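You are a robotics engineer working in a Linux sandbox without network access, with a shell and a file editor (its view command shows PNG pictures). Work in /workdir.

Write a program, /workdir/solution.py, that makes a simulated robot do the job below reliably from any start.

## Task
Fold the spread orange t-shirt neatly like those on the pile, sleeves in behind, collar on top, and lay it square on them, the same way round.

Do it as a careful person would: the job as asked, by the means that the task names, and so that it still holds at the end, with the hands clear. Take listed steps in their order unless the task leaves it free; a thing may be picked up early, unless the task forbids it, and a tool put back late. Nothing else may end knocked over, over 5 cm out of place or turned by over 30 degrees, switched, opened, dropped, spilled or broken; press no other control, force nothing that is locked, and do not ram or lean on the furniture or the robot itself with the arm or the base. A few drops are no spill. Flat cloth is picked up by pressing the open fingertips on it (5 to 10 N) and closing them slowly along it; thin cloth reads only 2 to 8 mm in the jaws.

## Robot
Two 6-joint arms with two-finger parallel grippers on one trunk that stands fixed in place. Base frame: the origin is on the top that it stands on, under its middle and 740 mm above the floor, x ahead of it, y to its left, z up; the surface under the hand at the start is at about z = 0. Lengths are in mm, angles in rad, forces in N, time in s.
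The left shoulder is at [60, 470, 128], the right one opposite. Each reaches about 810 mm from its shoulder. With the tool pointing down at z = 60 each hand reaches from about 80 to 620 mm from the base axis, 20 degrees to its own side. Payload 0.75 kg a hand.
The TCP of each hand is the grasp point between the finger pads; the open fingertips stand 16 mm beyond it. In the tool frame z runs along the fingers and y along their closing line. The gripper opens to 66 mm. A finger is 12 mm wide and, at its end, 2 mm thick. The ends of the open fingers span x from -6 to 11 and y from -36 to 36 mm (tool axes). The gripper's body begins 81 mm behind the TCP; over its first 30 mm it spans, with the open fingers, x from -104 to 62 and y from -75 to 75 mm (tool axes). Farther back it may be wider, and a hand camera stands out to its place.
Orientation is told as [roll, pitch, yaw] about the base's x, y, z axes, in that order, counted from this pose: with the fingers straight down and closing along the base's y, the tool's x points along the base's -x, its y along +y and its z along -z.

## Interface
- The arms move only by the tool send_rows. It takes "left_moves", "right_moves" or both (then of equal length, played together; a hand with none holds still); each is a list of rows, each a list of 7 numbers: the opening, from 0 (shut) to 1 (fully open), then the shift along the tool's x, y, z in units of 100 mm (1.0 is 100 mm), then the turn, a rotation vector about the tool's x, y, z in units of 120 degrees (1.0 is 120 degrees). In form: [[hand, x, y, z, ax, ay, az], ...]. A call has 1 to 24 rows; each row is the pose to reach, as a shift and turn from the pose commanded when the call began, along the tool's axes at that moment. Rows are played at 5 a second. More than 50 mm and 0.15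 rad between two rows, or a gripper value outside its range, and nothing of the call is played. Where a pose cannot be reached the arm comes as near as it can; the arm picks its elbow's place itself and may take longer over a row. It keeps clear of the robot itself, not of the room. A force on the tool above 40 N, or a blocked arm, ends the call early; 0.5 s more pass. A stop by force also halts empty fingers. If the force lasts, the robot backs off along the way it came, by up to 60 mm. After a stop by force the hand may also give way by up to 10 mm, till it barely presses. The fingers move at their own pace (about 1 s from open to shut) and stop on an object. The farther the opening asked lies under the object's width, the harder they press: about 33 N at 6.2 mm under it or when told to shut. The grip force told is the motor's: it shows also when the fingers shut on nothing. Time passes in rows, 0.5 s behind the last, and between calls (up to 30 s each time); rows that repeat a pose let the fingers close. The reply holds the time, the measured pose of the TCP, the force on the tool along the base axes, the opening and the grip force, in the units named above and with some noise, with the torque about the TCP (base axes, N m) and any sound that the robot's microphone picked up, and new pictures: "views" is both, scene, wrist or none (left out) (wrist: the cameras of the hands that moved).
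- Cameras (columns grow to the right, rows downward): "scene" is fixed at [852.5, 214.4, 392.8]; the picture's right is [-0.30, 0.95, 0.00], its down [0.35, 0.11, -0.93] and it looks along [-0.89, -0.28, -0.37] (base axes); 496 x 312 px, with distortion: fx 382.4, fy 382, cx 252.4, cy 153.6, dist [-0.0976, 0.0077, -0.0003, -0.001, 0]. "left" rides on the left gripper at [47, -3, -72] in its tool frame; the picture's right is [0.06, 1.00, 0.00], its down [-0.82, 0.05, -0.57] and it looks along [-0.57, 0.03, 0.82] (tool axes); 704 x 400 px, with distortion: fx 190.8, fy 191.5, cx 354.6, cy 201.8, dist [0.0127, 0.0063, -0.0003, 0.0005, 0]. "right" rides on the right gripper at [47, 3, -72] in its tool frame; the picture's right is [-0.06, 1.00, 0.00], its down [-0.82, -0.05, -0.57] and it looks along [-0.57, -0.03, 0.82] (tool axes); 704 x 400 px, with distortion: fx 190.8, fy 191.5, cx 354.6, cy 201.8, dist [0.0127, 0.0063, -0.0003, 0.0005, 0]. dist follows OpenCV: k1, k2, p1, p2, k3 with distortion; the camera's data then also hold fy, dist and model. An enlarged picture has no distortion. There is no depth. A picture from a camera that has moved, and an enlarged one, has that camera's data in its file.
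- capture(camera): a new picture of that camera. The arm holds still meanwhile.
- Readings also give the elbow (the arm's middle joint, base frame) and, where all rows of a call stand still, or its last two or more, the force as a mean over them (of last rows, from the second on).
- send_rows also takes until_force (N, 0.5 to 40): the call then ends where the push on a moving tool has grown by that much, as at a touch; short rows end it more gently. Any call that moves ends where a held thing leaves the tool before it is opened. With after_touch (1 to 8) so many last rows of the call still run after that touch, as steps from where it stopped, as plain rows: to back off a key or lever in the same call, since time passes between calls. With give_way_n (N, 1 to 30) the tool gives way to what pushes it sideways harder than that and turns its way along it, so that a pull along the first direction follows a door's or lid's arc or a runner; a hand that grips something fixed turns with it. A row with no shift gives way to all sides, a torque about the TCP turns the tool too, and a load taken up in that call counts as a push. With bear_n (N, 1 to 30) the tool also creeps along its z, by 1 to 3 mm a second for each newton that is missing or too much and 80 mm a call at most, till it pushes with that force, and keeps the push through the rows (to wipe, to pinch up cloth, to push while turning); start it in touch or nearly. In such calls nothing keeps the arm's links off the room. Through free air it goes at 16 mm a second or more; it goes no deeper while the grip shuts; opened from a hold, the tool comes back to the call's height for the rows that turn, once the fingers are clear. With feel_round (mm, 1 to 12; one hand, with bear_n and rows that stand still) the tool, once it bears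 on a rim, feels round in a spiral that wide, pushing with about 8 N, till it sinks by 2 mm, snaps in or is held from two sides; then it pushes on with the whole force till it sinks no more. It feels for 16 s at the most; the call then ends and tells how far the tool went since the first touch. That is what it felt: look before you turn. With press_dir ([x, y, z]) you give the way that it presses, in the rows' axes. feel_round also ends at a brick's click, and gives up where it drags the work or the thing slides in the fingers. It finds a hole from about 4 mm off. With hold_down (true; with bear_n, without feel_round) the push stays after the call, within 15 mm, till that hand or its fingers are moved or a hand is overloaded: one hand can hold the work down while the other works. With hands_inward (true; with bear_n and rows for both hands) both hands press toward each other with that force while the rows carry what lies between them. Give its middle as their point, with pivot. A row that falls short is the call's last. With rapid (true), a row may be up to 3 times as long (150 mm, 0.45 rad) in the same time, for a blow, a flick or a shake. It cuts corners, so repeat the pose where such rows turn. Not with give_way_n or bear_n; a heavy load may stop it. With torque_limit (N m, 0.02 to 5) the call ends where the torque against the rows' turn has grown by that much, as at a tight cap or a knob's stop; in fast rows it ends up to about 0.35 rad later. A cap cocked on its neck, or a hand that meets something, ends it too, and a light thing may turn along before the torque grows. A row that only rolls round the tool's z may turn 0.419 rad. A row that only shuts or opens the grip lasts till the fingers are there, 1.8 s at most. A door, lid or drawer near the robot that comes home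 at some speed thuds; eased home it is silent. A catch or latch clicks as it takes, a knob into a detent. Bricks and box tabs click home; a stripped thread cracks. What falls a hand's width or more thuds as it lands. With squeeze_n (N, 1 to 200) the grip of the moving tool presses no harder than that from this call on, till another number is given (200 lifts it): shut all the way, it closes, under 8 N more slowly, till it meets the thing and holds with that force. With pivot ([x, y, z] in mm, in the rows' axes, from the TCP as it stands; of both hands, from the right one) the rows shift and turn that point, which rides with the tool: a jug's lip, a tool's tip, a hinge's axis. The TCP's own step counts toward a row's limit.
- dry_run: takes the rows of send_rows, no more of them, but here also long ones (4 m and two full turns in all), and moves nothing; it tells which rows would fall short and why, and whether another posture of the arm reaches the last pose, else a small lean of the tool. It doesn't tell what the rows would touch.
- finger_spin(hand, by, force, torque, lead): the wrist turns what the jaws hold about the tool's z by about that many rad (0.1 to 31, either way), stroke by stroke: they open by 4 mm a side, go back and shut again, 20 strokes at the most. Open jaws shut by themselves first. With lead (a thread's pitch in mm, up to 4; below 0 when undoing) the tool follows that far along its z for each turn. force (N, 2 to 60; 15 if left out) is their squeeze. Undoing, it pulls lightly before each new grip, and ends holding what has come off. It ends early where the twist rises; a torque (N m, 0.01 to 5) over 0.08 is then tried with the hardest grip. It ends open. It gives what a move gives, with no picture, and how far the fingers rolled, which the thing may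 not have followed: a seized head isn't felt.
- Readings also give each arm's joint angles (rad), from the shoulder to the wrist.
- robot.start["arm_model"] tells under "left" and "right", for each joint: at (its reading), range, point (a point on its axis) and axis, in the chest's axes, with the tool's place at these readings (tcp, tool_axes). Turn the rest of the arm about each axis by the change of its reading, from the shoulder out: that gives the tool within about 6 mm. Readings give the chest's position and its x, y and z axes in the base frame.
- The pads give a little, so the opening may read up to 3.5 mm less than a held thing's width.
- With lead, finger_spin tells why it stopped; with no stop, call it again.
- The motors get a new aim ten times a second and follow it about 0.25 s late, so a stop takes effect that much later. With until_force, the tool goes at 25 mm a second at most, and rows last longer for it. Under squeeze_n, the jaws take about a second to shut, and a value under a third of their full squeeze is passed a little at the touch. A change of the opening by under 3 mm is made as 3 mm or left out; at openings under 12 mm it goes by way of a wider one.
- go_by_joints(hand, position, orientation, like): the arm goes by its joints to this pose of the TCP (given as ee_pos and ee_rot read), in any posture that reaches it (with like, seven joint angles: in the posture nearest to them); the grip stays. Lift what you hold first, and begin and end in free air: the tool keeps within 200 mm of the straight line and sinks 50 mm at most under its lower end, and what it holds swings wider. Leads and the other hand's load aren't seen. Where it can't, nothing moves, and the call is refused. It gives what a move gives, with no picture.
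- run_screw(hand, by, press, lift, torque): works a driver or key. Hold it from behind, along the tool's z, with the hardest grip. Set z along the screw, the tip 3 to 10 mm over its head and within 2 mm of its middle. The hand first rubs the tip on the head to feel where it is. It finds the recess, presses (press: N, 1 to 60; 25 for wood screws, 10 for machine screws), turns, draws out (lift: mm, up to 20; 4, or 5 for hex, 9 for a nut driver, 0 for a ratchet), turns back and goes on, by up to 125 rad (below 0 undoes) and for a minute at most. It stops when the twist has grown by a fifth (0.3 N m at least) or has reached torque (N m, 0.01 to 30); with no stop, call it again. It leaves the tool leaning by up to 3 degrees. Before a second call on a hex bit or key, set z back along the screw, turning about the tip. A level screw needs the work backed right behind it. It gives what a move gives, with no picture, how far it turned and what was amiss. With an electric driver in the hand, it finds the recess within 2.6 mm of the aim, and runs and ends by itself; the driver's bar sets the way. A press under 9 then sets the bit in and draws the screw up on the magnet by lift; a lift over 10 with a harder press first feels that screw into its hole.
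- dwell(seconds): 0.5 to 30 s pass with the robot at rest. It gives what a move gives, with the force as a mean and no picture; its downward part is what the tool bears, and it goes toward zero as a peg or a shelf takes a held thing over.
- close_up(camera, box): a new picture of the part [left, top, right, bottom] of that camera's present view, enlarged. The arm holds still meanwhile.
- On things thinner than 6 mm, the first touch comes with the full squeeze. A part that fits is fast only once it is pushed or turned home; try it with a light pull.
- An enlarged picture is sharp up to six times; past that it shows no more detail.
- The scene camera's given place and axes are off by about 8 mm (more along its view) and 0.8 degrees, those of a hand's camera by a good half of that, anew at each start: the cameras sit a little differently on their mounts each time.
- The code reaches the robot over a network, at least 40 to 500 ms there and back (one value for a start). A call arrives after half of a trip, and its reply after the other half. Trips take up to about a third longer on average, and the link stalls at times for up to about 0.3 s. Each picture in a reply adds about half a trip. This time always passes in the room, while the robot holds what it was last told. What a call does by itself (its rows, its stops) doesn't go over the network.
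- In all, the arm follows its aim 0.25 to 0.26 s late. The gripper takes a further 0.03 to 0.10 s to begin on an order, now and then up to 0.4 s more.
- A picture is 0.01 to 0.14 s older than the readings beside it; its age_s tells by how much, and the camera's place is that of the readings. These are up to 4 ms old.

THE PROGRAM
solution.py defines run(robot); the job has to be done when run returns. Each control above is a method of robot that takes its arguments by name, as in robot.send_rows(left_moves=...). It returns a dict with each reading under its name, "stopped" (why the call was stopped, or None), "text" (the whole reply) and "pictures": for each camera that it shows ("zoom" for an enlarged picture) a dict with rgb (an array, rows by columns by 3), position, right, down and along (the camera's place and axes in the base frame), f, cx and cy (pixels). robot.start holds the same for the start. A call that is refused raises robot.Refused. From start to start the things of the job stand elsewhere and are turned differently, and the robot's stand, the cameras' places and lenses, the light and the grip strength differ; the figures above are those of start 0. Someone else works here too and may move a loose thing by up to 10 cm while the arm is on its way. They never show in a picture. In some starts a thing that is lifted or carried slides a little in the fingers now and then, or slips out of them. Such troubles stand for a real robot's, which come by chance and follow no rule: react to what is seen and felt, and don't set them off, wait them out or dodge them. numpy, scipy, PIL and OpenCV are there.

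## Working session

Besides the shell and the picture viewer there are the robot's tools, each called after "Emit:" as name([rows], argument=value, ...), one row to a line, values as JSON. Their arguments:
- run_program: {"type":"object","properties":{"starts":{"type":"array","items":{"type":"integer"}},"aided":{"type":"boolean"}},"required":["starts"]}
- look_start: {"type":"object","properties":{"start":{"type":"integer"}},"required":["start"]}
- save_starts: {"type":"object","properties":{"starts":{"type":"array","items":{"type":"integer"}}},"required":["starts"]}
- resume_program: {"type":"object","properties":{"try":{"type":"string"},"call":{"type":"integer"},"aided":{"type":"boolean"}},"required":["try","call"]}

Start 0 reads:
t: 0.0
left_ee_pos: [369.8, 192.4, 206.5]
left_ee_rot: [0.011, 0.011, -0.005]
left_force: [0.0, -0.1, -0.6]
left_wrist_torque: [-0.02, -0.03, -0.01]
left_finger_gap: 65.9
left_finger_force: 0.0
left_joint angles: [0.731, 0.204, 0.0, 1.379, 0.0, 1.574, 0.724]
left_elbow: [149.0, 390.0, 409.9]
right_ee_pos: [333.1, -114.8, 205.5]
right_ee_rot: [-0.013, 0.01, 0.003]
right_force: [0.3, 0.4, -0.9]
right_wrist_torque: [-0.02, -0.03, -0.04]
right_finger_gap: 65.9
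right_finger_force: 0.1
right_joint angles: [0.915, 0.323, 0.0, 1.208, 0.002, 1.627, 0.909]
right_elbow: [153.0, -350.1, 394.0]
chest position: [-0.0, 0.1, 127.9]
chest axes: [[1.0, 0.0, 0.0], [0.0, 1.0, 0.0], [0.0, 0.0, 1.0]]
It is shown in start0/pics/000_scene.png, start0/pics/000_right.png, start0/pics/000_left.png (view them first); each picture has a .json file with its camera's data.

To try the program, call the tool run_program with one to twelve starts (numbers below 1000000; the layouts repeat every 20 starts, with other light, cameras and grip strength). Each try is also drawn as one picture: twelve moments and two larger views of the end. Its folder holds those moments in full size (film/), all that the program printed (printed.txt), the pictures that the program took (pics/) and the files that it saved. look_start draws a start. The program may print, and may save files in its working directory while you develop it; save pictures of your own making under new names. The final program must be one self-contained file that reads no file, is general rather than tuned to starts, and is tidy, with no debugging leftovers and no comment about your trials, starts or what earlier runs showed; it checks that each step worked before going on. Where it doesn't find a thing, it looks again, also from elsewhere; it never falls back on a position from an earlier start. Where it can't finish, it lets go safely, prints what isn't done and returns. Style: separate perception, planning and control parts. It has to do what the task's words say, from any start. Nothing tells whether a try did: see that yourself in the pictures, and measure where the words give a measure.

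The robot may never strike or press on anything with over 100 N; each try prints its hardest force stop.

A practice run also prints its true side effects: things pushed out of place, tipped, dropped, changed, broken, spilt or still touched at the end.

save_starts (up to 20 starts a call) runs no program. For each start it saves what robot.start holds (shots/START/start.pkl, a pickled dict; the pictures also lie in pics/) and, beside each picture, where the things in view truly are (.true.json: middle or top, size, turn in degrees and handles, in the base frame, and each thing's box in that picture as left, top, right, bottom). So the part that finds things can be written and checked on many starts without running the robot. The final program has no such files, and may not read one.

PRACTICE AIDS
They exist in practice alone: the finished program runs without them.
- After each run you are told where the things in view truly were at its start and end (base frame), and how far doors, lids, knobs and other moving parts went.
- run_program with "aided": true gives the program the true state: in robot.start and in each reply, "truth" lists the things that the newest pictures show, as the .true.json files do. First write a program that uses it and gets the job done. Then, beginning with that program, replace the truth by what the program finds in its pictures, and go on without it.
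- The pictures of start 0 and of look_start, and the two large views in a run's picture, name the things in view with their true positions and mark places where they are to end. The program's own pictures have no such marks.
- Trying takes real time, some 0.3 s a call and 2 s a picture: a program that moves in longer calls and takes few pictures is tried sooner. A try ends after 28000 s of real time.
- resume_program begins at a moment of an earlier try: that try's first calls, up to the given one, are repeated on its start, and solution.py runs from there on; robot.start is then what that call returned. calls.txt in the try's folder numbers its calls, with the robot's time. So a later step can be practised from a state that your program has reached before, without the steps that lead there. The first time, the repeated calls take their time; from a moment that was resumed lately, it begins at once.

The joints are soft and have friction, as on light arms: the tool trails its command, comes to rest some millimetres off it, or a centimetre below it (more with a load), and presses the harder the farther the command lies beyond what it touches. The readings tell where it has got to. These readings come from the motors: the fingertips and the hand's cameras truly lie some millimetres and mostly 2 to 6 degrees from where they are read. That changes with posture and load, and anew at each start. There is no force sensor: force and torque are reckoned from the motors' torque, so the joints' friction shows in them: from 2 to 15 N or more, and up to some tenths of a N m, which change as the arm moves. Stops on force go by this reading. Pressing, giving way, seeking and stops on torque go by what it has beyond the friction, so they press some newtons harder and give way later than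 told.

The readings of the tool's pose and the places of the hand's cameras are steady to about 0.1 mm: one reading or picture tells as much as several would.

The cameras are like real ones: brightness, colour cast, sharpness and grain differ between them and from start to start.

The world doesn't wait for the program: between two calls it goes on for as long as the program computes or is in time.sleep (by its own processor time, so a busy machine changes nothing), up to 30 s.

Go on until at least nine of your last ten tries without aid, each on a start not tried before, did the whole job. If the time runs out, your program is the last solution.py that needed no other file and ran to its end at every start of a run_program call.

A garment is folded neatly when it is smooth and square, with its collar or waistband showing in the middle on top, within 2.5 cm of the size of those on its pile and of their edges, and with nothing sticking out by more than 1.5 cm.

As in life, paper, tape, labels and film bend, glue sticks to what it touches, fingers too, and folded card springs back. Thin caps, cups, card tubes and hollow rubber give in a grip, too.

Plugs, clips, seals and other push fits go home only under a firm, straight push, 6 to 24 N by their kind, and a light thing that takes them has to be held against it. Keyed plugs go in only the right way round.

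```bash
cd /workdir && ls -laR . | head -50 && cat start0/pics/*.json; nproc; python3 -c "import cv2, scipy, numpy; print(cv2.__version__, scipy.__version__, numpy.__version__)"
```

```text
.:
total 16
drwxr-xr-x  4 agent agent 4096 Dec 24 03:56 .
drwxr-xr-x 22 root  root  4096 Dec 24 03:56 ..
drwxr-xr-x  2 agent agent 4096 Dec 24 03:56 pics
drwxr-xr-x  3 agent agent 4096 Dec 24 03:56 start0

./pics:
total 8
drwxr-xr-x 2 agent agent 4096 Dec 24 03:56 .
drwxr-xr-x 4 agent agent 4096 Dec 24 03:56 ..

./start0:
total 12
drwxr-xr-x 3 agent agent 4096 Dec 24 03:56 .
drwxr-xr-x 4 agent agent 4096 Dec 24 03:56 ..
drwxr-xr-x 2 agent agent 4096 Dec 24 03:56 pics

./start0/pics:
total 944
drwxr-xr-x 2 agent agent   4096 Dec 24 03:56 .
drwxr-xr-x 3 agent agent   4096 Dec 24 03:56 ..
-rw-r--r-- 1 agent agent    272 Jan  1  1970 000_left.json
-rw-r--r-- 1 agent agent 365385 Jan  1  1970 000_left.png
-rw-r--r-- 1 agent agent    273 Jan  1  1970 000_right.json
-rw-r--r-- 1 agent agent 356452 Jan  1  1970 000_right.png
-rw-r--r-- 1 agent agent    272 Jan  1  1970 000_scene.json
-rw-r--r-- 1 agent agent 214351 Jan  1  1970 000_scene.png
{"position": [322.8, 189.3, 278.1], "right": [-0.056, 0.9983, 0.0104], "down": [0.8235, 0.0403, 0.5658], "along": [0.5644, 0.0402, -0.8245], "f": 190.8, "cx": 354.6, "cy": 201.8, "fy": 191.5, "dist": [0.0127, 0.0063, -0.0003, 0.0005, 0], "model": "radial", "age_s": 0.034}{"position": [286.1, -112.0, 277.6], "right": [0.0549, 0.9984, -0.013], "down": [0.8234, -0.038, 0.5662], "along": [0.5648, -0.0418, -0.8242], "f": 190.8, "cx": 354.6, "cy": 201.8, "fy": 191.5, "dist": [0.0127, 0.0063, -0.0003, 0.0005, 0], "model": "radial", "age_s": 0.05}{"position": [852.5, 214.4, 392.8], "right": [-0.2996, 0.9541, 0.0], "down": [0.3506, 0.1101, -0.93], "along": [-0.8873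, -0.2786, -0.3675], "f": 382.4, "cx": 252.4, "cy": 153.6, "fy": 382.0, "dist": [-0.0976, 0.0077, -0.0003, -0.001, 0], "model": "radial", "age_s": 0.051}2
4.12.0 1.16.1 2.3.5
```

View /workdir/start0/pics/000_scene.png

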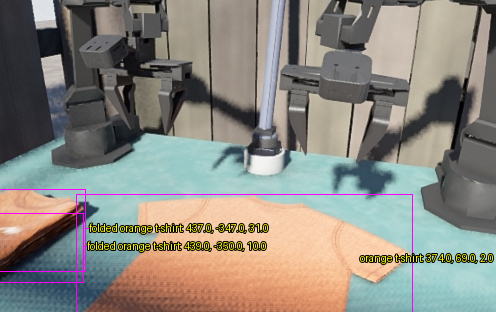

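View /workdir/start0/pics/000_right.png

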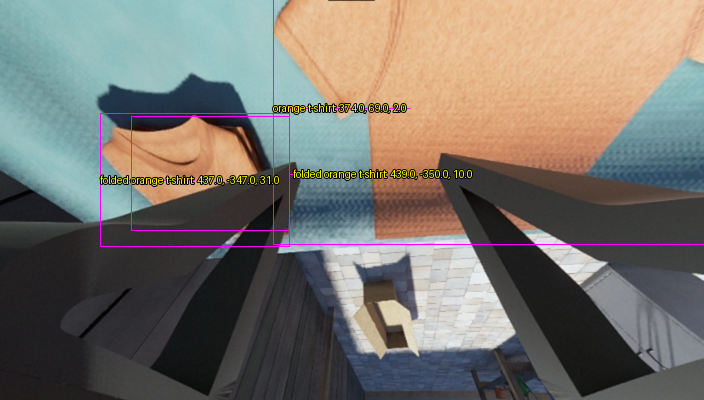

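View /workdir/start0/pics/000_left.png

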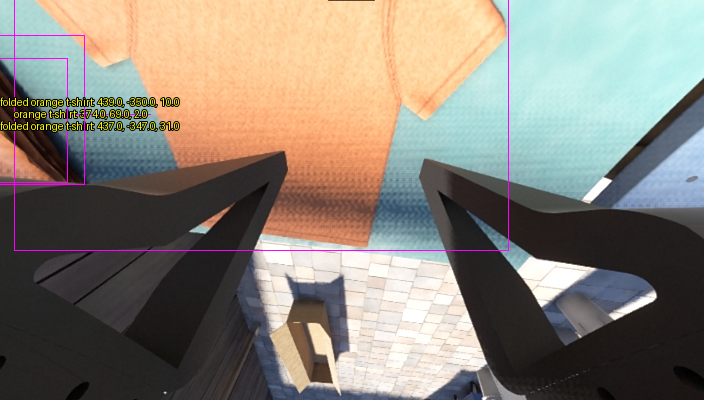

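Emit:
save_starts(starts=[0,1,2,3,4,5,6,7,8,9,10,11,12,13,14,15,16,17,18,19])

```text
shots/0: start.pkl, pics/000_scene.true.json, pics/000_right.true.json, pics/000_left.true.json
shots/1: start.pkl, pics/000_scene.true.json, pics/000_right.true.json, pics/000_left.true.json
shots/2: start.pkl, pics/000_scene.true.json, pics/000_right.true.json, pics/000_left.true.json
shots/3: start.pkl, pics/000_scene.true.json, pics/000_right.true.json, pics/000_left.true.json
shots/4: start.pkl, pics/000_scene.true.json, pics/000_right.true.json, pics/000_left.true.json
shots/5: start.pkl, pics/000_scene.true.json, pics/000_right.true.json, pics/000_left.true.json
shots/6: start.pkl, pics/000_scene.true.json, pics/000_right.true.json, pics/000_left.true.json
shots/7: start.pkl, pics/000_scene.true.json, pics/000_right.true.json, pics/000_left.true.json
shots/8: start.pkl, pics/000_scene.true.json, pics/000_right.true.json, pics/000_left.true.json
shots/9: start.pkl, pics/000_scene.true.json, pics/000_right.true.json, pics/000_left.true.json
shots/10: start.pkl, pics/000_scene.true.json, pics/000_right.true.json, pics/000_left.true.json
shots/11: start.pkl, pics/000_scene.true.json, pics/000_right.true.json, pics/000_left.true.json
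shots/12: start.pkl, pics/000_scene.true.json, pics/000_right.true.json, pics/000_left.true.json
shots/13: start.pkl, pics/000_scene.true.json, pics/000_right.true.json, pics/000_left.true.json
shots/14: start.pkl, pics/000_scene.true.json, pics/000_right.true.json, pics/000_left.true.json
shots/15: start.pkl, pics/000_scene.true.json, pics/000_right.true.json, pics/000_left.true.json
shots/16: start.pkl, pics/000_scene.true.json, pics/000_right.true.json, pics/000_left.true.json
shots/17: start.pkl, pics/000_scene.true.json, pics/000_right.true.json, pics/000_left.true.json
shots/18: start.pkl, pics/000_scene.true.json, pics/000_right.true.json, pics/000_left.true.json
shots/19: start.pkl, pics/000_scene.true.json, pics/000_right.true.json, pics/000_left.true.json
```

Emit:
look_start(start=1)

```text
t: 0.0
left_ee_pos: [326.5, 261.1, 238.4]
left_ee_rot: [0.007, 0.009, -0.002]
left_force: [0.1, 0.0, 0.7]
left_wrist_torque: [0.0, 0.02, 0.04]
left_finger_gap: 65.9
left_finger_force: 0.0
left_joint angles: [0.665, -0.061, 0.0, 1.609, 0.0, 1.606, 0.661]
left_elbow: [92.1, 444.9, 431.1]
right_ee_pos: [347.3, -61.0, 226.9]
right_ee_rot: [-0.014, 0.01, 0.003]
right_force: [-0.5, -1.1, -0.4]
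right_wrist_torque: [0.03, -0.02, -0.02]
right_finger_gap: 65.9
right_finger_force: 0.1
right_joint angles: [0.958, 0.579, 0.0, 0.721, 0.002, 1.859, 0.953]
right_elbow: [183.0, -295.1, 346.9]
chest position: [0.0, -0.0, 128.1]
chest axes: [[1.0, 0.0, 0.0], [0.0, 1.0, 0.0], [0.0, 0.0, 1.0]]
pictures: runs/002_start1/pics/000_scene.png, runs/002_start1/pics/000_right.png, runs/002_start1/pics/000_left.png
```

```bash
cd /workdir && ls shots/0/pics && cat shots/0/pics/000_scene.true.json && echo && python3 -c "
import pickle,json
s=pickle.load(open('shots/0/start.pkl','rb'))
for k,v in s.items():
    if k=='pictures':
        for c,p in v.items(): print(c,{a:(b if a!='rgb' else b.shape) for a,b in p.items()})
    else: print(k,repr(v))
"
for i in $(seq 0 19); do echo == $i; python3 -c "
import json
d={}
for c in ['scene','left','right']:
    j=json.load(open('shots/$i/pics/000_%s.true.json'%c))
    t=j if isinstance(j,list) else j.get('things',j)
    for x in t:
        y={k:v for k,v in x.items() if k!='box'}
        d[json.dumps(y)]=1
for k in d: print(k)
"; done
```

```text
000_left.json
000_left.png
000_left.true.json
000_right.json
000_right.png
000_right.true.json
000_scene.json
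000_scene.png
000_scene.true.json
{"time_s": 0.0, "things": [{"name": "orange t-shirt", "centre": [374.0, 69.0, 2.0], "corners": [[608.0, 232.0, 2.0], [263.0, 323.0, 3.0], [255.0, -181.0, 3.0], [603.0, -101.0, 2.0]], "top_z": 8.0, "own_corners": [[608.0, 232.0, 2.0], [603.0, -101.0, 2.0], [255.0, -181.0, 3.0], [263.0, 323.0, 3.0]], "lies_open": 1.0, "neck": [171.0, 72.0, 2.0], "box": [76, 194, 412, 318]}, {"name": "folded orange t-shirt", "centre": [437.0, -347.0, 31.0], "size": [189.0, 229.0, 21.0], "yaw": 91.0, "tilt": 0, "foot_top_z": [21.0, 42.0], "box": [-7, 189, 85, 271]}, {"name": "folded orange t-shirt", "centre": [439.0, -350.0, 10.0], "size": [189.0, 229.0, 21.0], "yaw": 89.0, "tilt": 0, "foot_top_z": [-2.0, 22.0], "box": [-6, 213, 83, 282]}]}
stopped None
text 't: 0.0\nleft_ee_pos: [369.8, 192.4, 206.5]\nleft_ee_rot: [0.011, 0.011, -0.005]\nleft_force: [0.0, -0.1, -0.6]\nleft_wrist_torque: [-0.02, -0.03, -0.01]\nleft_finger_gap: 65.9\nleft_finger_force: 0.0\nleft_joint angles: [0.731, 0.204, 0.0, 1.379, 0.0, 1.574, 0.724]\nleft_elbow: [149.0, 390.0, 409.9]\nright_ee_pos: [333.1, -114.8, 205.5]\nright_ee_rot: [-0.013, 0.01, 0.003]\nright_force: [0.3, 0.4, -0.9]\nright_wrist_torque: [-0.02, -0.03, -0.04]\nright_finger_gap: 65.9\nright_finger_force: 0.1\nright_joint angles: [0.915, 0.323, 0.0, 1.208, 0.002, 1.627, 0.909]\nright_elbow: [153.0, -350.1, 394.0]\nchest position: [-0.0, 0.1, 127.9]\nchest axes: [[1.0, 0.0, 0.0], [0.0, 1.0, 0.0], [0.0, 0.0, 1.0]]'
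t 0.0
left_ee_pos [369.8, 192.4, 206.5]
left_ee_rot [0.011, 0.011, -0.005]
left_force [0.0, -0.1, -0.6]
left_wrist_torque [-0.02, -0.03, -0.01]
left_finger_gap 65.9
left_finger_force 0.0
left_joint angles [0.731, 0.204, 0.0, 1.379, 0.0, 1.574, 0.724]
left_elbow [149.0, 390.0, 409.9]
right_ee_pos [333.1, -114.8, 205.5]
right_ee_rot [-0.013, 0.01, 0.003]
right_force [0.3, 0.4, -0.9]
right_wrist_torque [-0.02, -0.03, -0.04]
right_finger_gap 65.9
right_finger_force 0.1
right_joint angles [0.915, 0.323, 0.0, 1.208, 0.002, 1.627, 0.909]
right_elbow [153.0, -350.1, 394.0]
chest position [-0.0, 0.1, 127.9]
chest axes [[1.0, 0.0, 0.0], [0.0, 1.0, 0.0], [0.0, 0.0, 1.0]]
scene {'position': array([852.5, 214.4, 392.8]), 'right': array([-0.2996,  0.9541,  0.    ]), 'down': array([ 0.3506,  0.1101, -0.93  ]), 'along': array([-0.8873, -0.2786, -0.3675]), 'f': 382.4, 'cx': 252.4, 'cy': 153.6, 'fy': 382.0, 'dist': array([-0.0976,  0.0077, -0.0003, -0.001 ,  0.    ]), 'model': 'radial', 'age_s': 0.051, 'rgb': (312, 496, 3)}
right {'position': array([ 286.1, -112. ,  277.6]), 'right': array([ 0.0549,  0.9984, -0.013 ]), 'down': array([ 0.8234, -0.038 ,  0.5662]), 'along': array([ 0.5648, -0.0418, -0.8242]), 'f': 190.8, 'cx': 354.6, 'cy': 201.8, 'fy': 191.5, 'dist': array([ 0.0127,  0.0063, -0.0003,  0.0005,  0.    ]), 'model': 'radial', 'age_s': 0.05, 'rgb': (400, 704, 3)}
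left {'position': array([322.8, 189.3, 278.1]), 'right': array([-0.056 ,  0.9983,  0.0104]), 'down': array([0.8235, 0.0403, 0.5658]), 'along': array([ 0.5644,  0.0402, -0.8245]), 'f': 190.8, 'cx': 354.6, 'cy': 201.8, 'fy': 191.5, 'dist': array([ 0.0127,  0.0063, -0.0003,  0.0005,  0.    ]), 'model': 'radial', 'age_s': 0.034, 'rgb': (400, 704, 3)}
arm_model {'left': {'at': [0.73042, 0.20438, 0.0, 1.37864, 0.00035, 1.57429, 0.72484], 'range': [[-3.05433, 3.05433], [-1.81514, 1.22173], [0.0, 0.0], [0.03491, 3.10669], [-3.05433, 3.05433], [-1.8326, 2.19911], [-3.05433, 3.05433]], 'point': [[60.0, 470.0, -48.0], [60.0, 470.0, 0.0], [60.0, 470.0, 0.0], [148.8, 390.5, 281.7], [297.8, 257.0, 279.2], [372.2, 190.3, 278.0], [371.0, 191.4, 173.3]], 'axis': [[0.0, 0.0, -1.0], [0.6672, 0.7449, 0.0], [0.0, 0.0, 0.0], [0.6672, 0.7449, 0.0], [-0.7448, 0.6671, 0.0123], [0.6672, 0.7449, -0.0004], [0.012, -0.0103, 0.9999]], 'slides': [False, False, False, False, False, False, False], 'tcp': [369.9, 192.4, 78.3], 'tool_axes': [[-0.9999, 0.0048, 0.0113], [0.0049, 0.9999, 0.0102], [-0.0112, 0.0103, -0.9999]]}, 'right': {'at': [0.91438, 0.32323, 0.0, 1.20829, 0.00192, 1.627, 0.91001], 'range': [[-3.05433, 3.05433], [-1.81514, 1.22173], [0.0, 0.0], [0.03491, 3.10669], [-3.05433, 3.05433], [-1.8326, 2.19911], [-3.05433, 3.05433]], 'point': [[60.0, -470.0, -48.0], [60.0, -470.0, 0.0], [60.0, -470.0, 0.0], [152.6, -349.8, 265.6], [274.6, -191.5, 273.4], [335.6, -112.3, 277.3], [334.4, -113.6, 172.6]], 'axis': [[0.0, 0.0, 1.0], [-0.7921, 0.6103, 0.0], [0.0, 0.0, 0.0], [-0.7921, 0.6103, 0.0], [0.6099, 0.7915, 0.0392], [-0.7922, 0.6103, 0.0019], [-0.0118, -0.0122, -0.9999]], 'slides': [False, False, False, False, False, False, False], 'tcp': [333.3, -114.8, 77.6], 'tool_axes': [[-0.9999, -0.0035, 0.011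], [-0.0036, 0.9999, -0.0122], [-0.011, -0.0122, -0.9999]]}}
== 0
{"name": "orange t-shirt", "centre": [374.0, 69.0, 2.0], "corners": [[608.0, 232.0, 2.0], [263.0, 323.0, 3.0], [255.0, -181.0, 3.0], [603.0, -101.0, 2.0]], "top_z": 8.0, "own_corners": [[608.0, 232.0, 2.0], [603.0, -101.0, 2.0], [255.0, -181.0, 3.0], [263.0, 323.0, 3.0]], "lies_open": 1.0, "neck": [171.0, 72.0, 2.0]}
{"name": "folded orange t-shirt", "centre": [437.0, -347.0, 31.0], "size": [189.0, 229.0, 21.0], "yaw": 91.0, "tilt": 0, "foot_top_z": [21.0, 42.0]}
{"name": "folded orange t-shirt", "centre": [439.0, -350.0, 10.0], "size": [189.0, 229.0, 21.0], "yaw": 89.0, "tilt": 0, "foot_top_z": [-2.0, 22.0]}
== 1
{"name": "orange t-shirt", "centre": [364.0, 116.0, 2.0], "corners": [[574.0, 309.0, 2.0], [220.0, 354.0, 3.0], [280.0, -147.0, 3.0], [613.0, -22.0, 2.0]], "top_z": 10.0, "own_corners": [[574.0, 309.0, 2.0], [613.0, -22.0, 2.0], [280.0, -147.0, 3.0], [220.0, 354.0, 3.0]], "lies_open": 1.0, "neck": [163.0, 93.0, 2.0]}
{"name": "folded orange t-shirt", "centre": [437.0, -297.0, 31.0], "size": [189.0, 229.0, 21.0], "yaw": 91.0, "tilt": 0, "foot_top_z": [21.0, 42.0]}
{"name": "folded orange t-shirt", "centre": [439.0, -300.0, 10.0], "size": [189.0, 229.0, 21.0], "yaw": 89.0, "tilt": 0, "foot_top_z": [-2.0, 22.0]}
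== 2
{"name": "orange t-shirt", "centre": [356.0, 129.0, 2.0], "corners": [[252.0, 386.0, 3.0], [231.0, -118.0, 3.0], [580.0, -47.0, 2.0], [594.0, 286.0, 2.0]], "top_z": 8.0, "own_corners": [[594.0, 286.0, 2.0], [580.0, -47.0, 2.0], [231.0, -118.0, 3.0], [252.0, 386.0, 3.0]], "lies_open": 1.0, "neck": [153.0, 138.0, 2.0]}
{"name": "folded orange t-shirt", "centre": [437.0, -297.0, 31.0], "size": [189.0, 229.0, 21.0], "yaw": 91.0, "tilt": 0, "foot_top_z": [21.0, 42.0]}
{"name": "folded orange t-shirt", "centre": [439.0, -300.0, 10.0], "size": [189.0, 229.0, 21.0], "yaw": 89.0, "tilt": 0, "foot_top_z": [-2.0, 22.0]}
== 3
{"name": "orange t-shirt", "centre": [341.0, 117.0, 2.0], "corners": [[233.0, 372.0, 3.0], [219.0, -132.0, 3.0], [568.0, -55.0, 2.0], [577.0, 278.0, 2.0]], "top_z": 8.0, "own_corners": [[577.0, 278.0, 2.0], [568.0, -55.0, 2.0], [219.0, -132.0, 3.0], [233.0, 372.0, 3.0]], "lies_open": 1.0, "neck": [138.0, 122.0, 2.0]}
{"name": "folded orange t-shirt", "centre": [437.0, -297.0, 31.0], "size": [189.0, 229.0, 21.0], "yaw": 91.0, "tilt": 0, "foot_top_z": [21.0, 42.0]}
{"name": "folded orange t-shirt", "centre": [439.0, -300.0, 10.0], "size": [189.0, 229.0, 21.0], "yaw": 89.0, "tilt": 0, "foot_top_z": [-2.0, 22.0]}
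== 4
{"name": "orange t-shirt", "centre": [351.0, 167.0, 2.0], "corners": [[277.0, 434.0, 3.0], [198.0, -65.0, 3.0], [554.0, -33.0, 2.0], [605.0, 296.0, 2.0]], "top_z": 8.0, "own_corners": [[605.0, 296.0, 2.0], [554.0, -33.0, 2.0], [198.0, -65.0, 3.0], [277.0, 434.0, 3.0]], "lies_open": 1.0, "neck": [151.0, 198.0, 2.0]}
{"name": "folded orange t-shirt", "centre": [437.0, -297.0, 31.0], "size": [189.0, 229.0, 21.0], "yaw": 91.0, "tilt": 0, "foot_top_z": [21.0, 42.0]}
{"name": "folded orange t-shirt", "centre": [439.0, -300.0, 10.0], "size": [189.0, 229.0, 21.0], "yaw": 89.0, "tilt": 0, "foot_top_z": [-2.0, 22.0]}
== 5
{"name": "orange t-shirt", "centre": [352.0, 139.0, 2.0], "corners": [[577.0, 314.0, 2.0], [227.0, 386.0, 3.0], [247.0, -118.0, 3.0], [590.0, -18.0, 2.0]], "top_z": 8.0, "own_corners": [[577.0, 314.0, 2.0], [590.0, -18.0, 2.0], [247.0, -118.0, 3.0], [227.0, 386.0, 3.0]], "lies_open": 1.0, "neck": [149.0, 131.0, 2.0]}
{"name": "folded orange t-shirt", "centre": [437.0, -297.0, 31.0], "size": [189.0, 229.0, 21.0], "yaw": 91.0, "tilt": 0, "foot_top_z": [21.0, 42.0]}
{"name": "folded orange t-shirt", "centre": [439.0, -300.0, 10.0], "size": [189.0, 229.0, 21.0], "yaw": 89.0, "tilt": 0, "foot_top_z": [-2.0, 22.0]}
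== 6
{"name": "orange t-shirt", "centre": [390.0, 55.0, 2.0], "corners": [[623.0, 219.0, 2.0], [278.0, 309.0, 3.0], [272.0, -196.0, 3.0], [619.0, -114.0, 2.0]], "top_z": 8.0, "own_corners": [[623.0, 219.0, 2.0], [619.0, -114.0, 2.0], [272.0, -196.0, 3.0], [278.0, 309.0, 3.0]], "lies_open": 1.0, "neck": [187.0, 58.0, 2.0]}
{"name": "folded orange t-shirt", "centre": [437.0, -347.0, 31.0], "size": [189.0, 229.0, 21.0], "yaw": 91.0, "tilt": 0, "foot_top_z": [21.0, 42.0]}
{"name": "folded orange t-shirt", "centre": [439.0, -350.0, 10.0], "size": [189.0, 229.0, 21.0], "yaw": 89.0, "tilt": 0, "foot_top_z": [-2.0, 22.0]}
== 7
{"name": "orange t-shirt", "centre": [333.0, 154.0, 2.0], "corners": [[542.0, 348.0, 2.0], [188.0, 391.0, 3.0], [250.0, -110.0, 3.0], [583.0, 17.0, 2.0]], "top_z": 8.0, "own_corners": [[542.0, 348.0, 2.0], [583.0, 17.0, 2.0], [250.0, -110.0, 3.0], [188.0, 391.0, 3.0]], "lies_open": 1.0, "neck": [132.0, 130.0, 2.0]}
{"name": "folded orange t-shirt", "centre": [437.0, -297.0, 31.0], "size": [189.0, 229.0, 21.0], "yaw": 91.0, "tilt": 0, "foot_top_z": [21.0, 42.0]}
{"name": "folded orange t-shirt", "centre": [439.0, -300.0, 10.0], "size": [189.0, 229.0, 21.0], "yaw": 89.0, "tilt": 0, "foot_top_z": [-2.0, 22.0]}
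== 8
{"name": "orange t-shirt", "centre": [385.0, 120.0, 2.0], "corners": [[611.0, 294.0, 2.0], [262.0, 368.0, 3.0], [278.0, -136.0, 3.0], [622.0, -39.0, 2.0]], "top_z": 8.0, "own_corners": [[611.0, 294.0, 2.0], [622.0, -39.0, 2.0], [278.0, -136.0, 3.0], [262.0, 368.0, 3.0]], "lies_open": 1.0, "neck": [182.0, 113.0, 2.0]}
{"name": "folded orange t-shirt", "centre": [437.0, -297.0, 31.0], "size": [189.0, 229.0, 21.0], "yaw": 91.0, "tilt": 0, "foot_top_z": [21.0, 42.0]}
{"name": "folded orange t-shirt", "centre": [439.0, -300.0, 10.0], "size": [189.0, 229.0, 21.0], "yaw": 89.0, "tilt": 0, "foot_top_z": [-2.0, 22.0]}
== 9
{"name": "orange t-shirt", "centre": [331.0, 111.0, 2.0], "corners": [[539.0, 306.0, 2.0], [185.0, 347.0, 3.0], [250.0, -154.0, 3.0], [582.0, -24.0, 2.0]], "top_z": 8.0, "own_corners": [[539.0, 306.0, 2.0], [582.0, -24.0, 2.0], [250.0, -154.0, 3.0], [185.0, 347.0, 3.0]], "lies_open": 1.0, "neck": [130.0, 85.0, 2.0]}
{"name": "folded orange t-shirt", "centre": [437.0, -297.0, 31.0], "size": [189.0, 229.0, 21.0], "yaw": 91.0, "tilt": 0, "foot_top_z": [21.0, 42.0]}
{"name": "folded orange t-shirt", "centre": [439.0, -300.0, 10.0], "size": [189.0, 229.0, 21.0], "yaw": 89.0, "tilt": 0, "foot_top_z": [-2.0, 22.0]}
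== 10
{"name": "orange t-shirt", "centre": [332.0, 112.0, 2.0], "corners": [[246.0, 375.0, 3.0], [189.0, -126.0, 3.0], [543.0, -80.0, 2.0], [581.0, 251.0, 2.0]], "top_z": 8.0, "own_corners": [[581.0, 251.0, 2.0], [543.0, -80.0, 2.0], [189.0, -126.0, 3.0], [246.0, 375.0, 3.0]], "lies_open": 1.0, "neck": [130.0, 135.0, 2.0]}
{"name": "folded orange t-shirt", "centre": [437.0, -297.0, 31.0], "size": [189.0, 229.0, 21.0], "yaw": 91.0, "tilt": 0, "foot_top_z": [21.0, 42.0]}
{"name": "folded orange t-shirt", "centre": [439.0, -300.0, 10.0], "size": [189.0, 229.0, 21.0], "yaw": 89.0, "tilt": 0, "foot_top_z": [-2.0, 22.0]}
== 11
{"name": "orange t-shirt", "centre": [345.0, 103.0, 2.0], "corners": [[572.0, 276.0, 2.0], [223.0, 352.0, 3.0], [237.0, -153.0, 3.0], [581.0, -57.0, 2.0]], "top_z": 8.0, "own_corners": [[572.0, 276.0, 2.0], [581.0, -57.0, 2.0], [237.0, -153.0, 3.0], [223.0, 352.0, 3.0]], "lies_open": 1.0, "neck": [142.0, 97.0, 2.0]}
{"name": "folded orange t-shirt", "centre": [437.0, -297.0, 31.0], "size": [189.0, 229.0, 21.0], "yaw": 91.0, "tilt": 0, "foot_top_z": [21.0, 42.0]}
{"name": "folded orange t-shirt", "centre": [439.0, -300.0, 10.0], "size": [189.0, 229.0, 21.0], "yaw": 89.0, "tilt": 0, "foot_top_z": [-2.0, 22.0]}
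== 12
{"name": "orange t-shirt", "centre": [365.0, 117.0, 2.0], "corners": [[263.0, 375.0, 3.0], [237.0, -129.0, 3.0], [587.0, -61.0, 2.0], [605.0, 271.0, 2.0]], "top_z": 9.0, "own_corners": [[605.0, 271.0, 2.0], [587.0, -61.0, 2.0], [237.0, -129.0, 3.0], [263.0, 375.0, 3.0]], "lies_open": 1.0, "neck": [162.0, 128.0, 2.0]}
{"name": "folded orange t-shirt", "centre": [437.0, -297.0, 31.0], "size": [189.0, 229.0, 21.0], "yaw": 91.0, "tilt": 0, "foot_top_z": [21.0, 42.0]}
{"name": "folded orange t-shirt", "centre": [439.0, -300.0, 10.0], "size": [189.0, 229.0, 21.0], "yaw": 89.0, "tilt": 0, "foot_top_z": [-2.0, 22.0]}
== 13
{"name": "orange t-shirt", "centre": [332.0, 110.0, 2.0], "corners": [[551.0, 292.0, 2.0], [199.0, 353.0, 3.0], [235.0, -150.0, 3.0], [575.0, -40.0, 2.0]], "top_z": 8.0, "own_corners": [[551.0, 292.0, 2.0], [575.0, -40.0, 2.0], [235.0, -150.0, 3.0], [199.0, 353.0, 3.0]], "lies_open": 1.0, "neck": [130.0, 95.0, 2.0]}
{"name": "folded orange t-shirt", "centre": [437.0, -297.0, 31.0], "size": [189.0, 229.0, 21.0], "yaw": 91.0, "tilt": 0, "foot_top_z": [21.0, 42.0]}
{"name": "folded orange t-shirt", "centre": [439.0, -300.0, 10.0], "size": [189.0, 229.0, 21.0], "yaw": 89.0, "tilt": 0, "foot_top_z": [-2.0, 22.0]}
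== 14
{"name": "orange t-shirt", "centre": [367.0, 160.0, 2.0], "corners": [[281.0, 423.0, 3.0], [225.0, -79.0, 3.0], [579.0, -31.0, 2.0], [615.0, 300.0, 2.0]], "top_z": 8.0, "own_corners": [[615.0, 300.0, 2.0], [579.0, -31.0, 2.0], [225.0, -79.0, 3.0], [281.0, 423.0, 3.0]], "lies_open": 1.0, "neck": [165.0, 182.0, 2.0]}
{"name": "folded orange t-shirt", "centre": [437.0, -297.0, 31.0], "size": [189.0, 229.0, 21.0], "yaw": 91.0, "tilt": 0, "foot_top_z": [21.0, 42.0]}
{"name": "folded orange t-shirt", "centre": [439.0, -300.0, 10.0], "size": [189.0, 229.0, 21.0], "yaw": 89.0, "tilt": 0, "foot_top_z": [-2.0, 22.0]}
== 15
{"name": "orange t-shirt", "centre": [353.0, 155.0, 2.0], "corners": [[564.0, 347.0, 2.0], [210.0, 393.0, 3.0], [268.0, -109.0, 3.0], [602.0, 17.0, 2.0]], "top_z": 10.0, "own_corners": [[564.0, 347.0, 2.0], [602.0, 17.0, 2.0], [268.0, -109.0, 3.0], [210.0, 393.0, 3.0]], "lies_open": 1.0, "neck": [151.0, 132.0, 2.0]}
{"name": "folded orange t-shirt", "centre": [437.0, -297.0, 31.0], "size": [189.0, 229.0, 21.0], "yaw": 91.0, "tilt": 0, "foot_top_z": [21.0, 42.0]}
{"name": "folded orange t-shirt", "centre": [439.0, -300.0, 10.0], "size": [189.0, 229.0, 21.0], "yaw": 89.0, "tilt": 0, "foot_top_z": [-2.0, 22.0]}
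== 16
{"name": "orange t-shirt", "centre": [352.0, 106.0, 2.0], "corners": [[584.0, 272.0, 2.0], [237.0, 359.0, 3.0], [237.0, -146.0, 3.0], [583.0, -61.0, 2.0]], "top_z": 8.0, "own_corners": [[584.0, 272.0, 2.0], [583.0, -61.0, 2.0], [237.0, -146.0, 3.0], [237.0, 359.0, 3.0]], "lies_open": 1.0, "neck": [149.0, 106.0, 2.0]}
{"name": "folded orange t-shirt", "centre": [437.0, -297.0, 31.0], "size": [189.0, 229.0, 21.0], "yaw": 91.0, "tilt": 0, "foot_top_z": [21.0, 42.0]}
{"name": "folded orange t-shirt", "centre": [439.0, -300.0, 10.0], "size": [189.0, 229.0, 21.0], "yaw": 89.0, "tilt": 0, "foot_top_z": [-2.0, 22.0]}
== 17
{"name": "orange t-shirt", "centre": [362.0, 118.0, 2.0], "corners": [[274.0, 380.0, 3.0], [222.0, -122.0, 3.0], [575.0, -72.0, 2.0], [609.0, 259.0, 2.0]], "top_z": 8.0, "own_corners": [[609.0, 259.0, 2.0], [575.0, -72.0, 2.0], [222.0, -122.0, 3.0], [274.0, 380.0, 3.0]], "lies_open": 1.0, "neck": [160.0, 138.0, 2.0]}
{"name": "folded orange t-shirt", "centre": [437.0, -297.0, 31.0], "size": [189.0, 229.0, 21.0], "yaw": 91.0, "tilt": 0, "foot_top_z": [21.0, 42.0]}
{"name": "folded orange t-shirt", "centre": [439.0, -300.0, 10.0], "size": [189.0, 229.0, 21.0], "yaw": 89.0, "tilt": 0, "foot_top_z": [-2.0, 22.0]}
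== 18
{"name": "orange t-shirt", "centre": [374.0, 144.0, 2.0], "corners": [[609.0, 306.0, 2.0], [264.0, 399.0, 3.0], [254.0, -106.0, 3.0], [602.0, -27.0, 2.0]], "top_z": 8.0, "own_corners": [[609.0, 306.0, 2.0], [602.0, -27.0, 2.0], [254.0, -106.0, 3.0], [264.0, 399.0, 3.0]], "lies_open": 1.0, "neck": [171.0, 148.0, 2.0]}
{"name": "folded orange t-shirt", "centre": [437.0, -297.0, 31.0], "size": [189.0, 229.0, 21.0], "yaw": 91.0, "tilt": 0, "foot_top_z": [21.0, 42.0]}
{"name": "folded orange t-shirt", "centre": [439.0, -300.0, 10.0], "size": [189.0, 229.0, 21.0], "yaw": 89.0, "tilt": 0, "foot_top_z": [-2.0, 22.0]}
== 19
{"name": "orange t-shirt", "centre": [363.0, 143.0, 2.0], "corners": [[578.0, 331.0, 2.0], [225.0, 384.0, 3.0], [272.0, -118.0, 3.0], [609.0, -1.0, 2.0]], "top_z": 8.0, "own_corners": [[578.0, 331.0, 2.0], [609.0, -1.0, 2.0], [272.0, -118.0, 3.0], [225.0, 384.0, 3.0]], "lies_open": 1.0, "neck": [161.0, 125.0, 2.0]}
{"name": "folded orange t-shirt", "centre": [437.0, -297.0, 31.0], "size": [189.0, 229.0, 21.0], "yaw": 91.0, "tilt": 0, "foot_top_z": [21.0, 42.0]}
{"name": "folded orange t-shirt", "centre": [439.0, -300.0, 10.0], "size": [189.0, 229.0, 21.0], "yaw": 89.0, "tilt": 0, "foot_top_z": [-2.0, 22.0]}
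```

```bash
cd /workdir && mkdir -p dev && cat > dev/mont.py <<'E'
import pickle,numpy as np,cv2
for name,rng in (('a',range(0,10)),('b',range(10,20))):
    ims=[]
    for i in rng:
        s=pickle.load(open(f'shots/{i}/start.pkl','rb'))
        p=s['pictures']['scene']
        print(i,p['position'],p['along'],p['f'],p['rgb'].shape,s['pictures']['left']['f'],s['pictures']['left']['rgb'].shape,s['left_ee_pos'],s['right_ee_pos'],s['chest position'])
        im=cv2.resize(p['rgb'],(496,312)).copy()
        cv2.putText(im,str(i),(5,25),0,0.9,(255,0,0),2)
        ims.append(im)
    ims+= [np.zeros_like(ims[0])]*2
    M=np.vstack([np.hstack(ims[k*3:k*3+3]) for k in range(4)])
    cv2.imwrite(f'dev/scenes_{name}.png',M[...,::-1])
E
python3 dev/mont.py
```

```text
0 [852.5 214.4 392.8] [-0.8873 -0.2786 -0.3675] 382.4 (312, 496, 3) 190.8 (400, 704, 3) [369.8, 192.4, 206.5] [333.1, -114.8, 205.5] [-0.0, 0.1, 127.9]
1 [882.8 240.3 318.5] [-0.9457 -0.2229 -0.2366] 370.7 (312, 496, 3) 190.8 (400, 704, 3) [326.5, 261.1, 238.4] [347.3, -61.0, 226.9] [0.0, -0.0, 128.1]
2 [ 490.7 -499.2  360.3] [-0.3576  0.8963 -0.2623] 390.8 (312, 496, 3) 190.8 (400, 704, 3) [289.4, 204.3, 302.7] [285.1, -41.4, 243.8] [-0.0, -0.1, 128.0]
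3 [ 601.5 1022.8  379.4] [-0.3209 -0.9249 -0.204 ] 390.8 (312, 496, 3) 190.8 (400, 704, 3) [280.5, 215.7, 289.3] [288.4, -14.6, 204.9] [-0.1, 0.1, 128.1]
4 [1219.5  287.8  412. ] [-0.9493 -0.1873 -0.2525] 390.8 (312, 496, 3) 190.8 (400, 704, 3) [323.2, 265.4, 284.6] [350.1, -45.9, 205.0] [0.0, -0.3, 127.9]
5 [904.6  77.8 282.4] [-0.9851  0.0256 -0.1701] 370.7 (312, 496, 3) 190.8 (400, 704, 3) [318.5, 270.9, 249.8] [344.7, -75.5, 204.9] [-0.0, 0.1, 127.9]
6 [ 694.7 -409.5  373.9] [-0.6208  0.7185 -0.3136] 390.8 (312, 496, 3) 190.8 (400, 704, 3) [367.1, 197.7, 206.3] [273.7, -89.3, 254.0] [-0.1, -0.1, 127.8]
7 [884.9 172.8 351.8] [-0.9495 -0.136  -0.2829] 390.8 (312, 496, 3) 190.8 (400, 704, 3) [284.2, 210.7, 281.1] [353.1, -23.8, 204.4] [-0.0, -0.2, 128.1]
8 [914.1 112.6 279.2] [-0.9844 -0.011  -0.1754] 362.8 (312, 496, 3) 190.8 (400, 704, 3) [327.4, 260.7, 281.7] [350.0, -43.6, 204.7] [0.0, -0.1, 128.1]
9 [860.5 171.4 429.7] [-0.9082 -0.0869 -0.4093] 390.8 (312, 496, 3) 190.8 (400, 704, 3) [304.8, 286.2, 303.1] [348.3, -54.8, 204.9] [0.1, -0.1, 128.2]
10 [880.5 132.4 379.3] [-0.9383 -0.1137 -0.3265] 390.8 (312, 496, 3) 190.8 (400, 704, 3) [287.4, 206.5, 286.2] [343.5, -81.2, 205.3] [-0.1, -0.1, 128.0]
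11 [1165.6  425.9  469.1] [-0.8925 -0.3289 -0.3086] 390.8 (312, 496, 3) 190.8 (400, 704, 3) [307.7, 283.7, 257.3] [346.9, -65.6, 205.1] [0.1, 0.0, 127.9]
12 [904.7 136.8 284.5] [-0.9832 -0.0367 -0.1788] 368.3 (312, 496, 3) 190.8 (400, 704, 3) [312.6, 277.7, 241.5] [349.7, -48.8, 204.4] [0.2, -0.0, 128.0]
13 [856.6 463.1 325. ] [-0.8436 -0.4925 -0.2143] 390.8 (312, 496, 3) 190.8 (400, 704, 3) [388.6, 345.3, 259.3] [347.0, -66.2, 231.9] [0.1, -0.1, 128.1]
14 [1062.7  562.8  569.6] [-0.7629 -0.4925 -0.4188] 390.8 (312, 496, 3) 190.8 (400, 704, 3) [348.1, 229.6, 206.4] [350.6, -40.5, 204.4] [0.1, -0.0, 128.2]
15 [861.8 318.4 300.7] [-0.9155 -0.3444 -0.208 ] 369.8 (312, 496, 3) 190.8 (400, 704, 3) [297.4, 191.2, 286.7] [288.5, -14.0, 204.5] [-0.0, -0.0, 128.2]
16 [ 568.9 -439.3  340.4] [-0.4918  0.8333 -0.2524] 390.8 (312, 496, 3) 190.8 (400, 704, 3) [324.2, 264.6, 289.5] [286.8, -37.1, 262.4] [-0.1, 0.1, 128.0]
17 [1122.   507.3  460.2] [-0.8452 -0.438  -0.3063] 390.8 (312, 496, 3) 190.8 (400, 704, 3) [274.5, 223.4, 314.9] [345.3, -69.7, 204.7] [0.0, 0.1, 128.1]
18 [1254.4   31.5  404.1] [-0.9699  0.0237 -0.2424] 390.8 (312, 496, 3) 190.8 (400, 704, 3) [296.4, 192.5, 274.9] [343.1, -79.4, 239.7] [0.0, 0.1, 127.9]
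19 [ 495.2 -486.6  404.8] [-0.3633  0.8737 -0.3235] 390.8 (312, 496, 3) 190.8 (400, 704, 3) [292.4, 199.4, 285.1] [286.3, -37.5, 261.7] [0.1, 0.1, 128.0]
```

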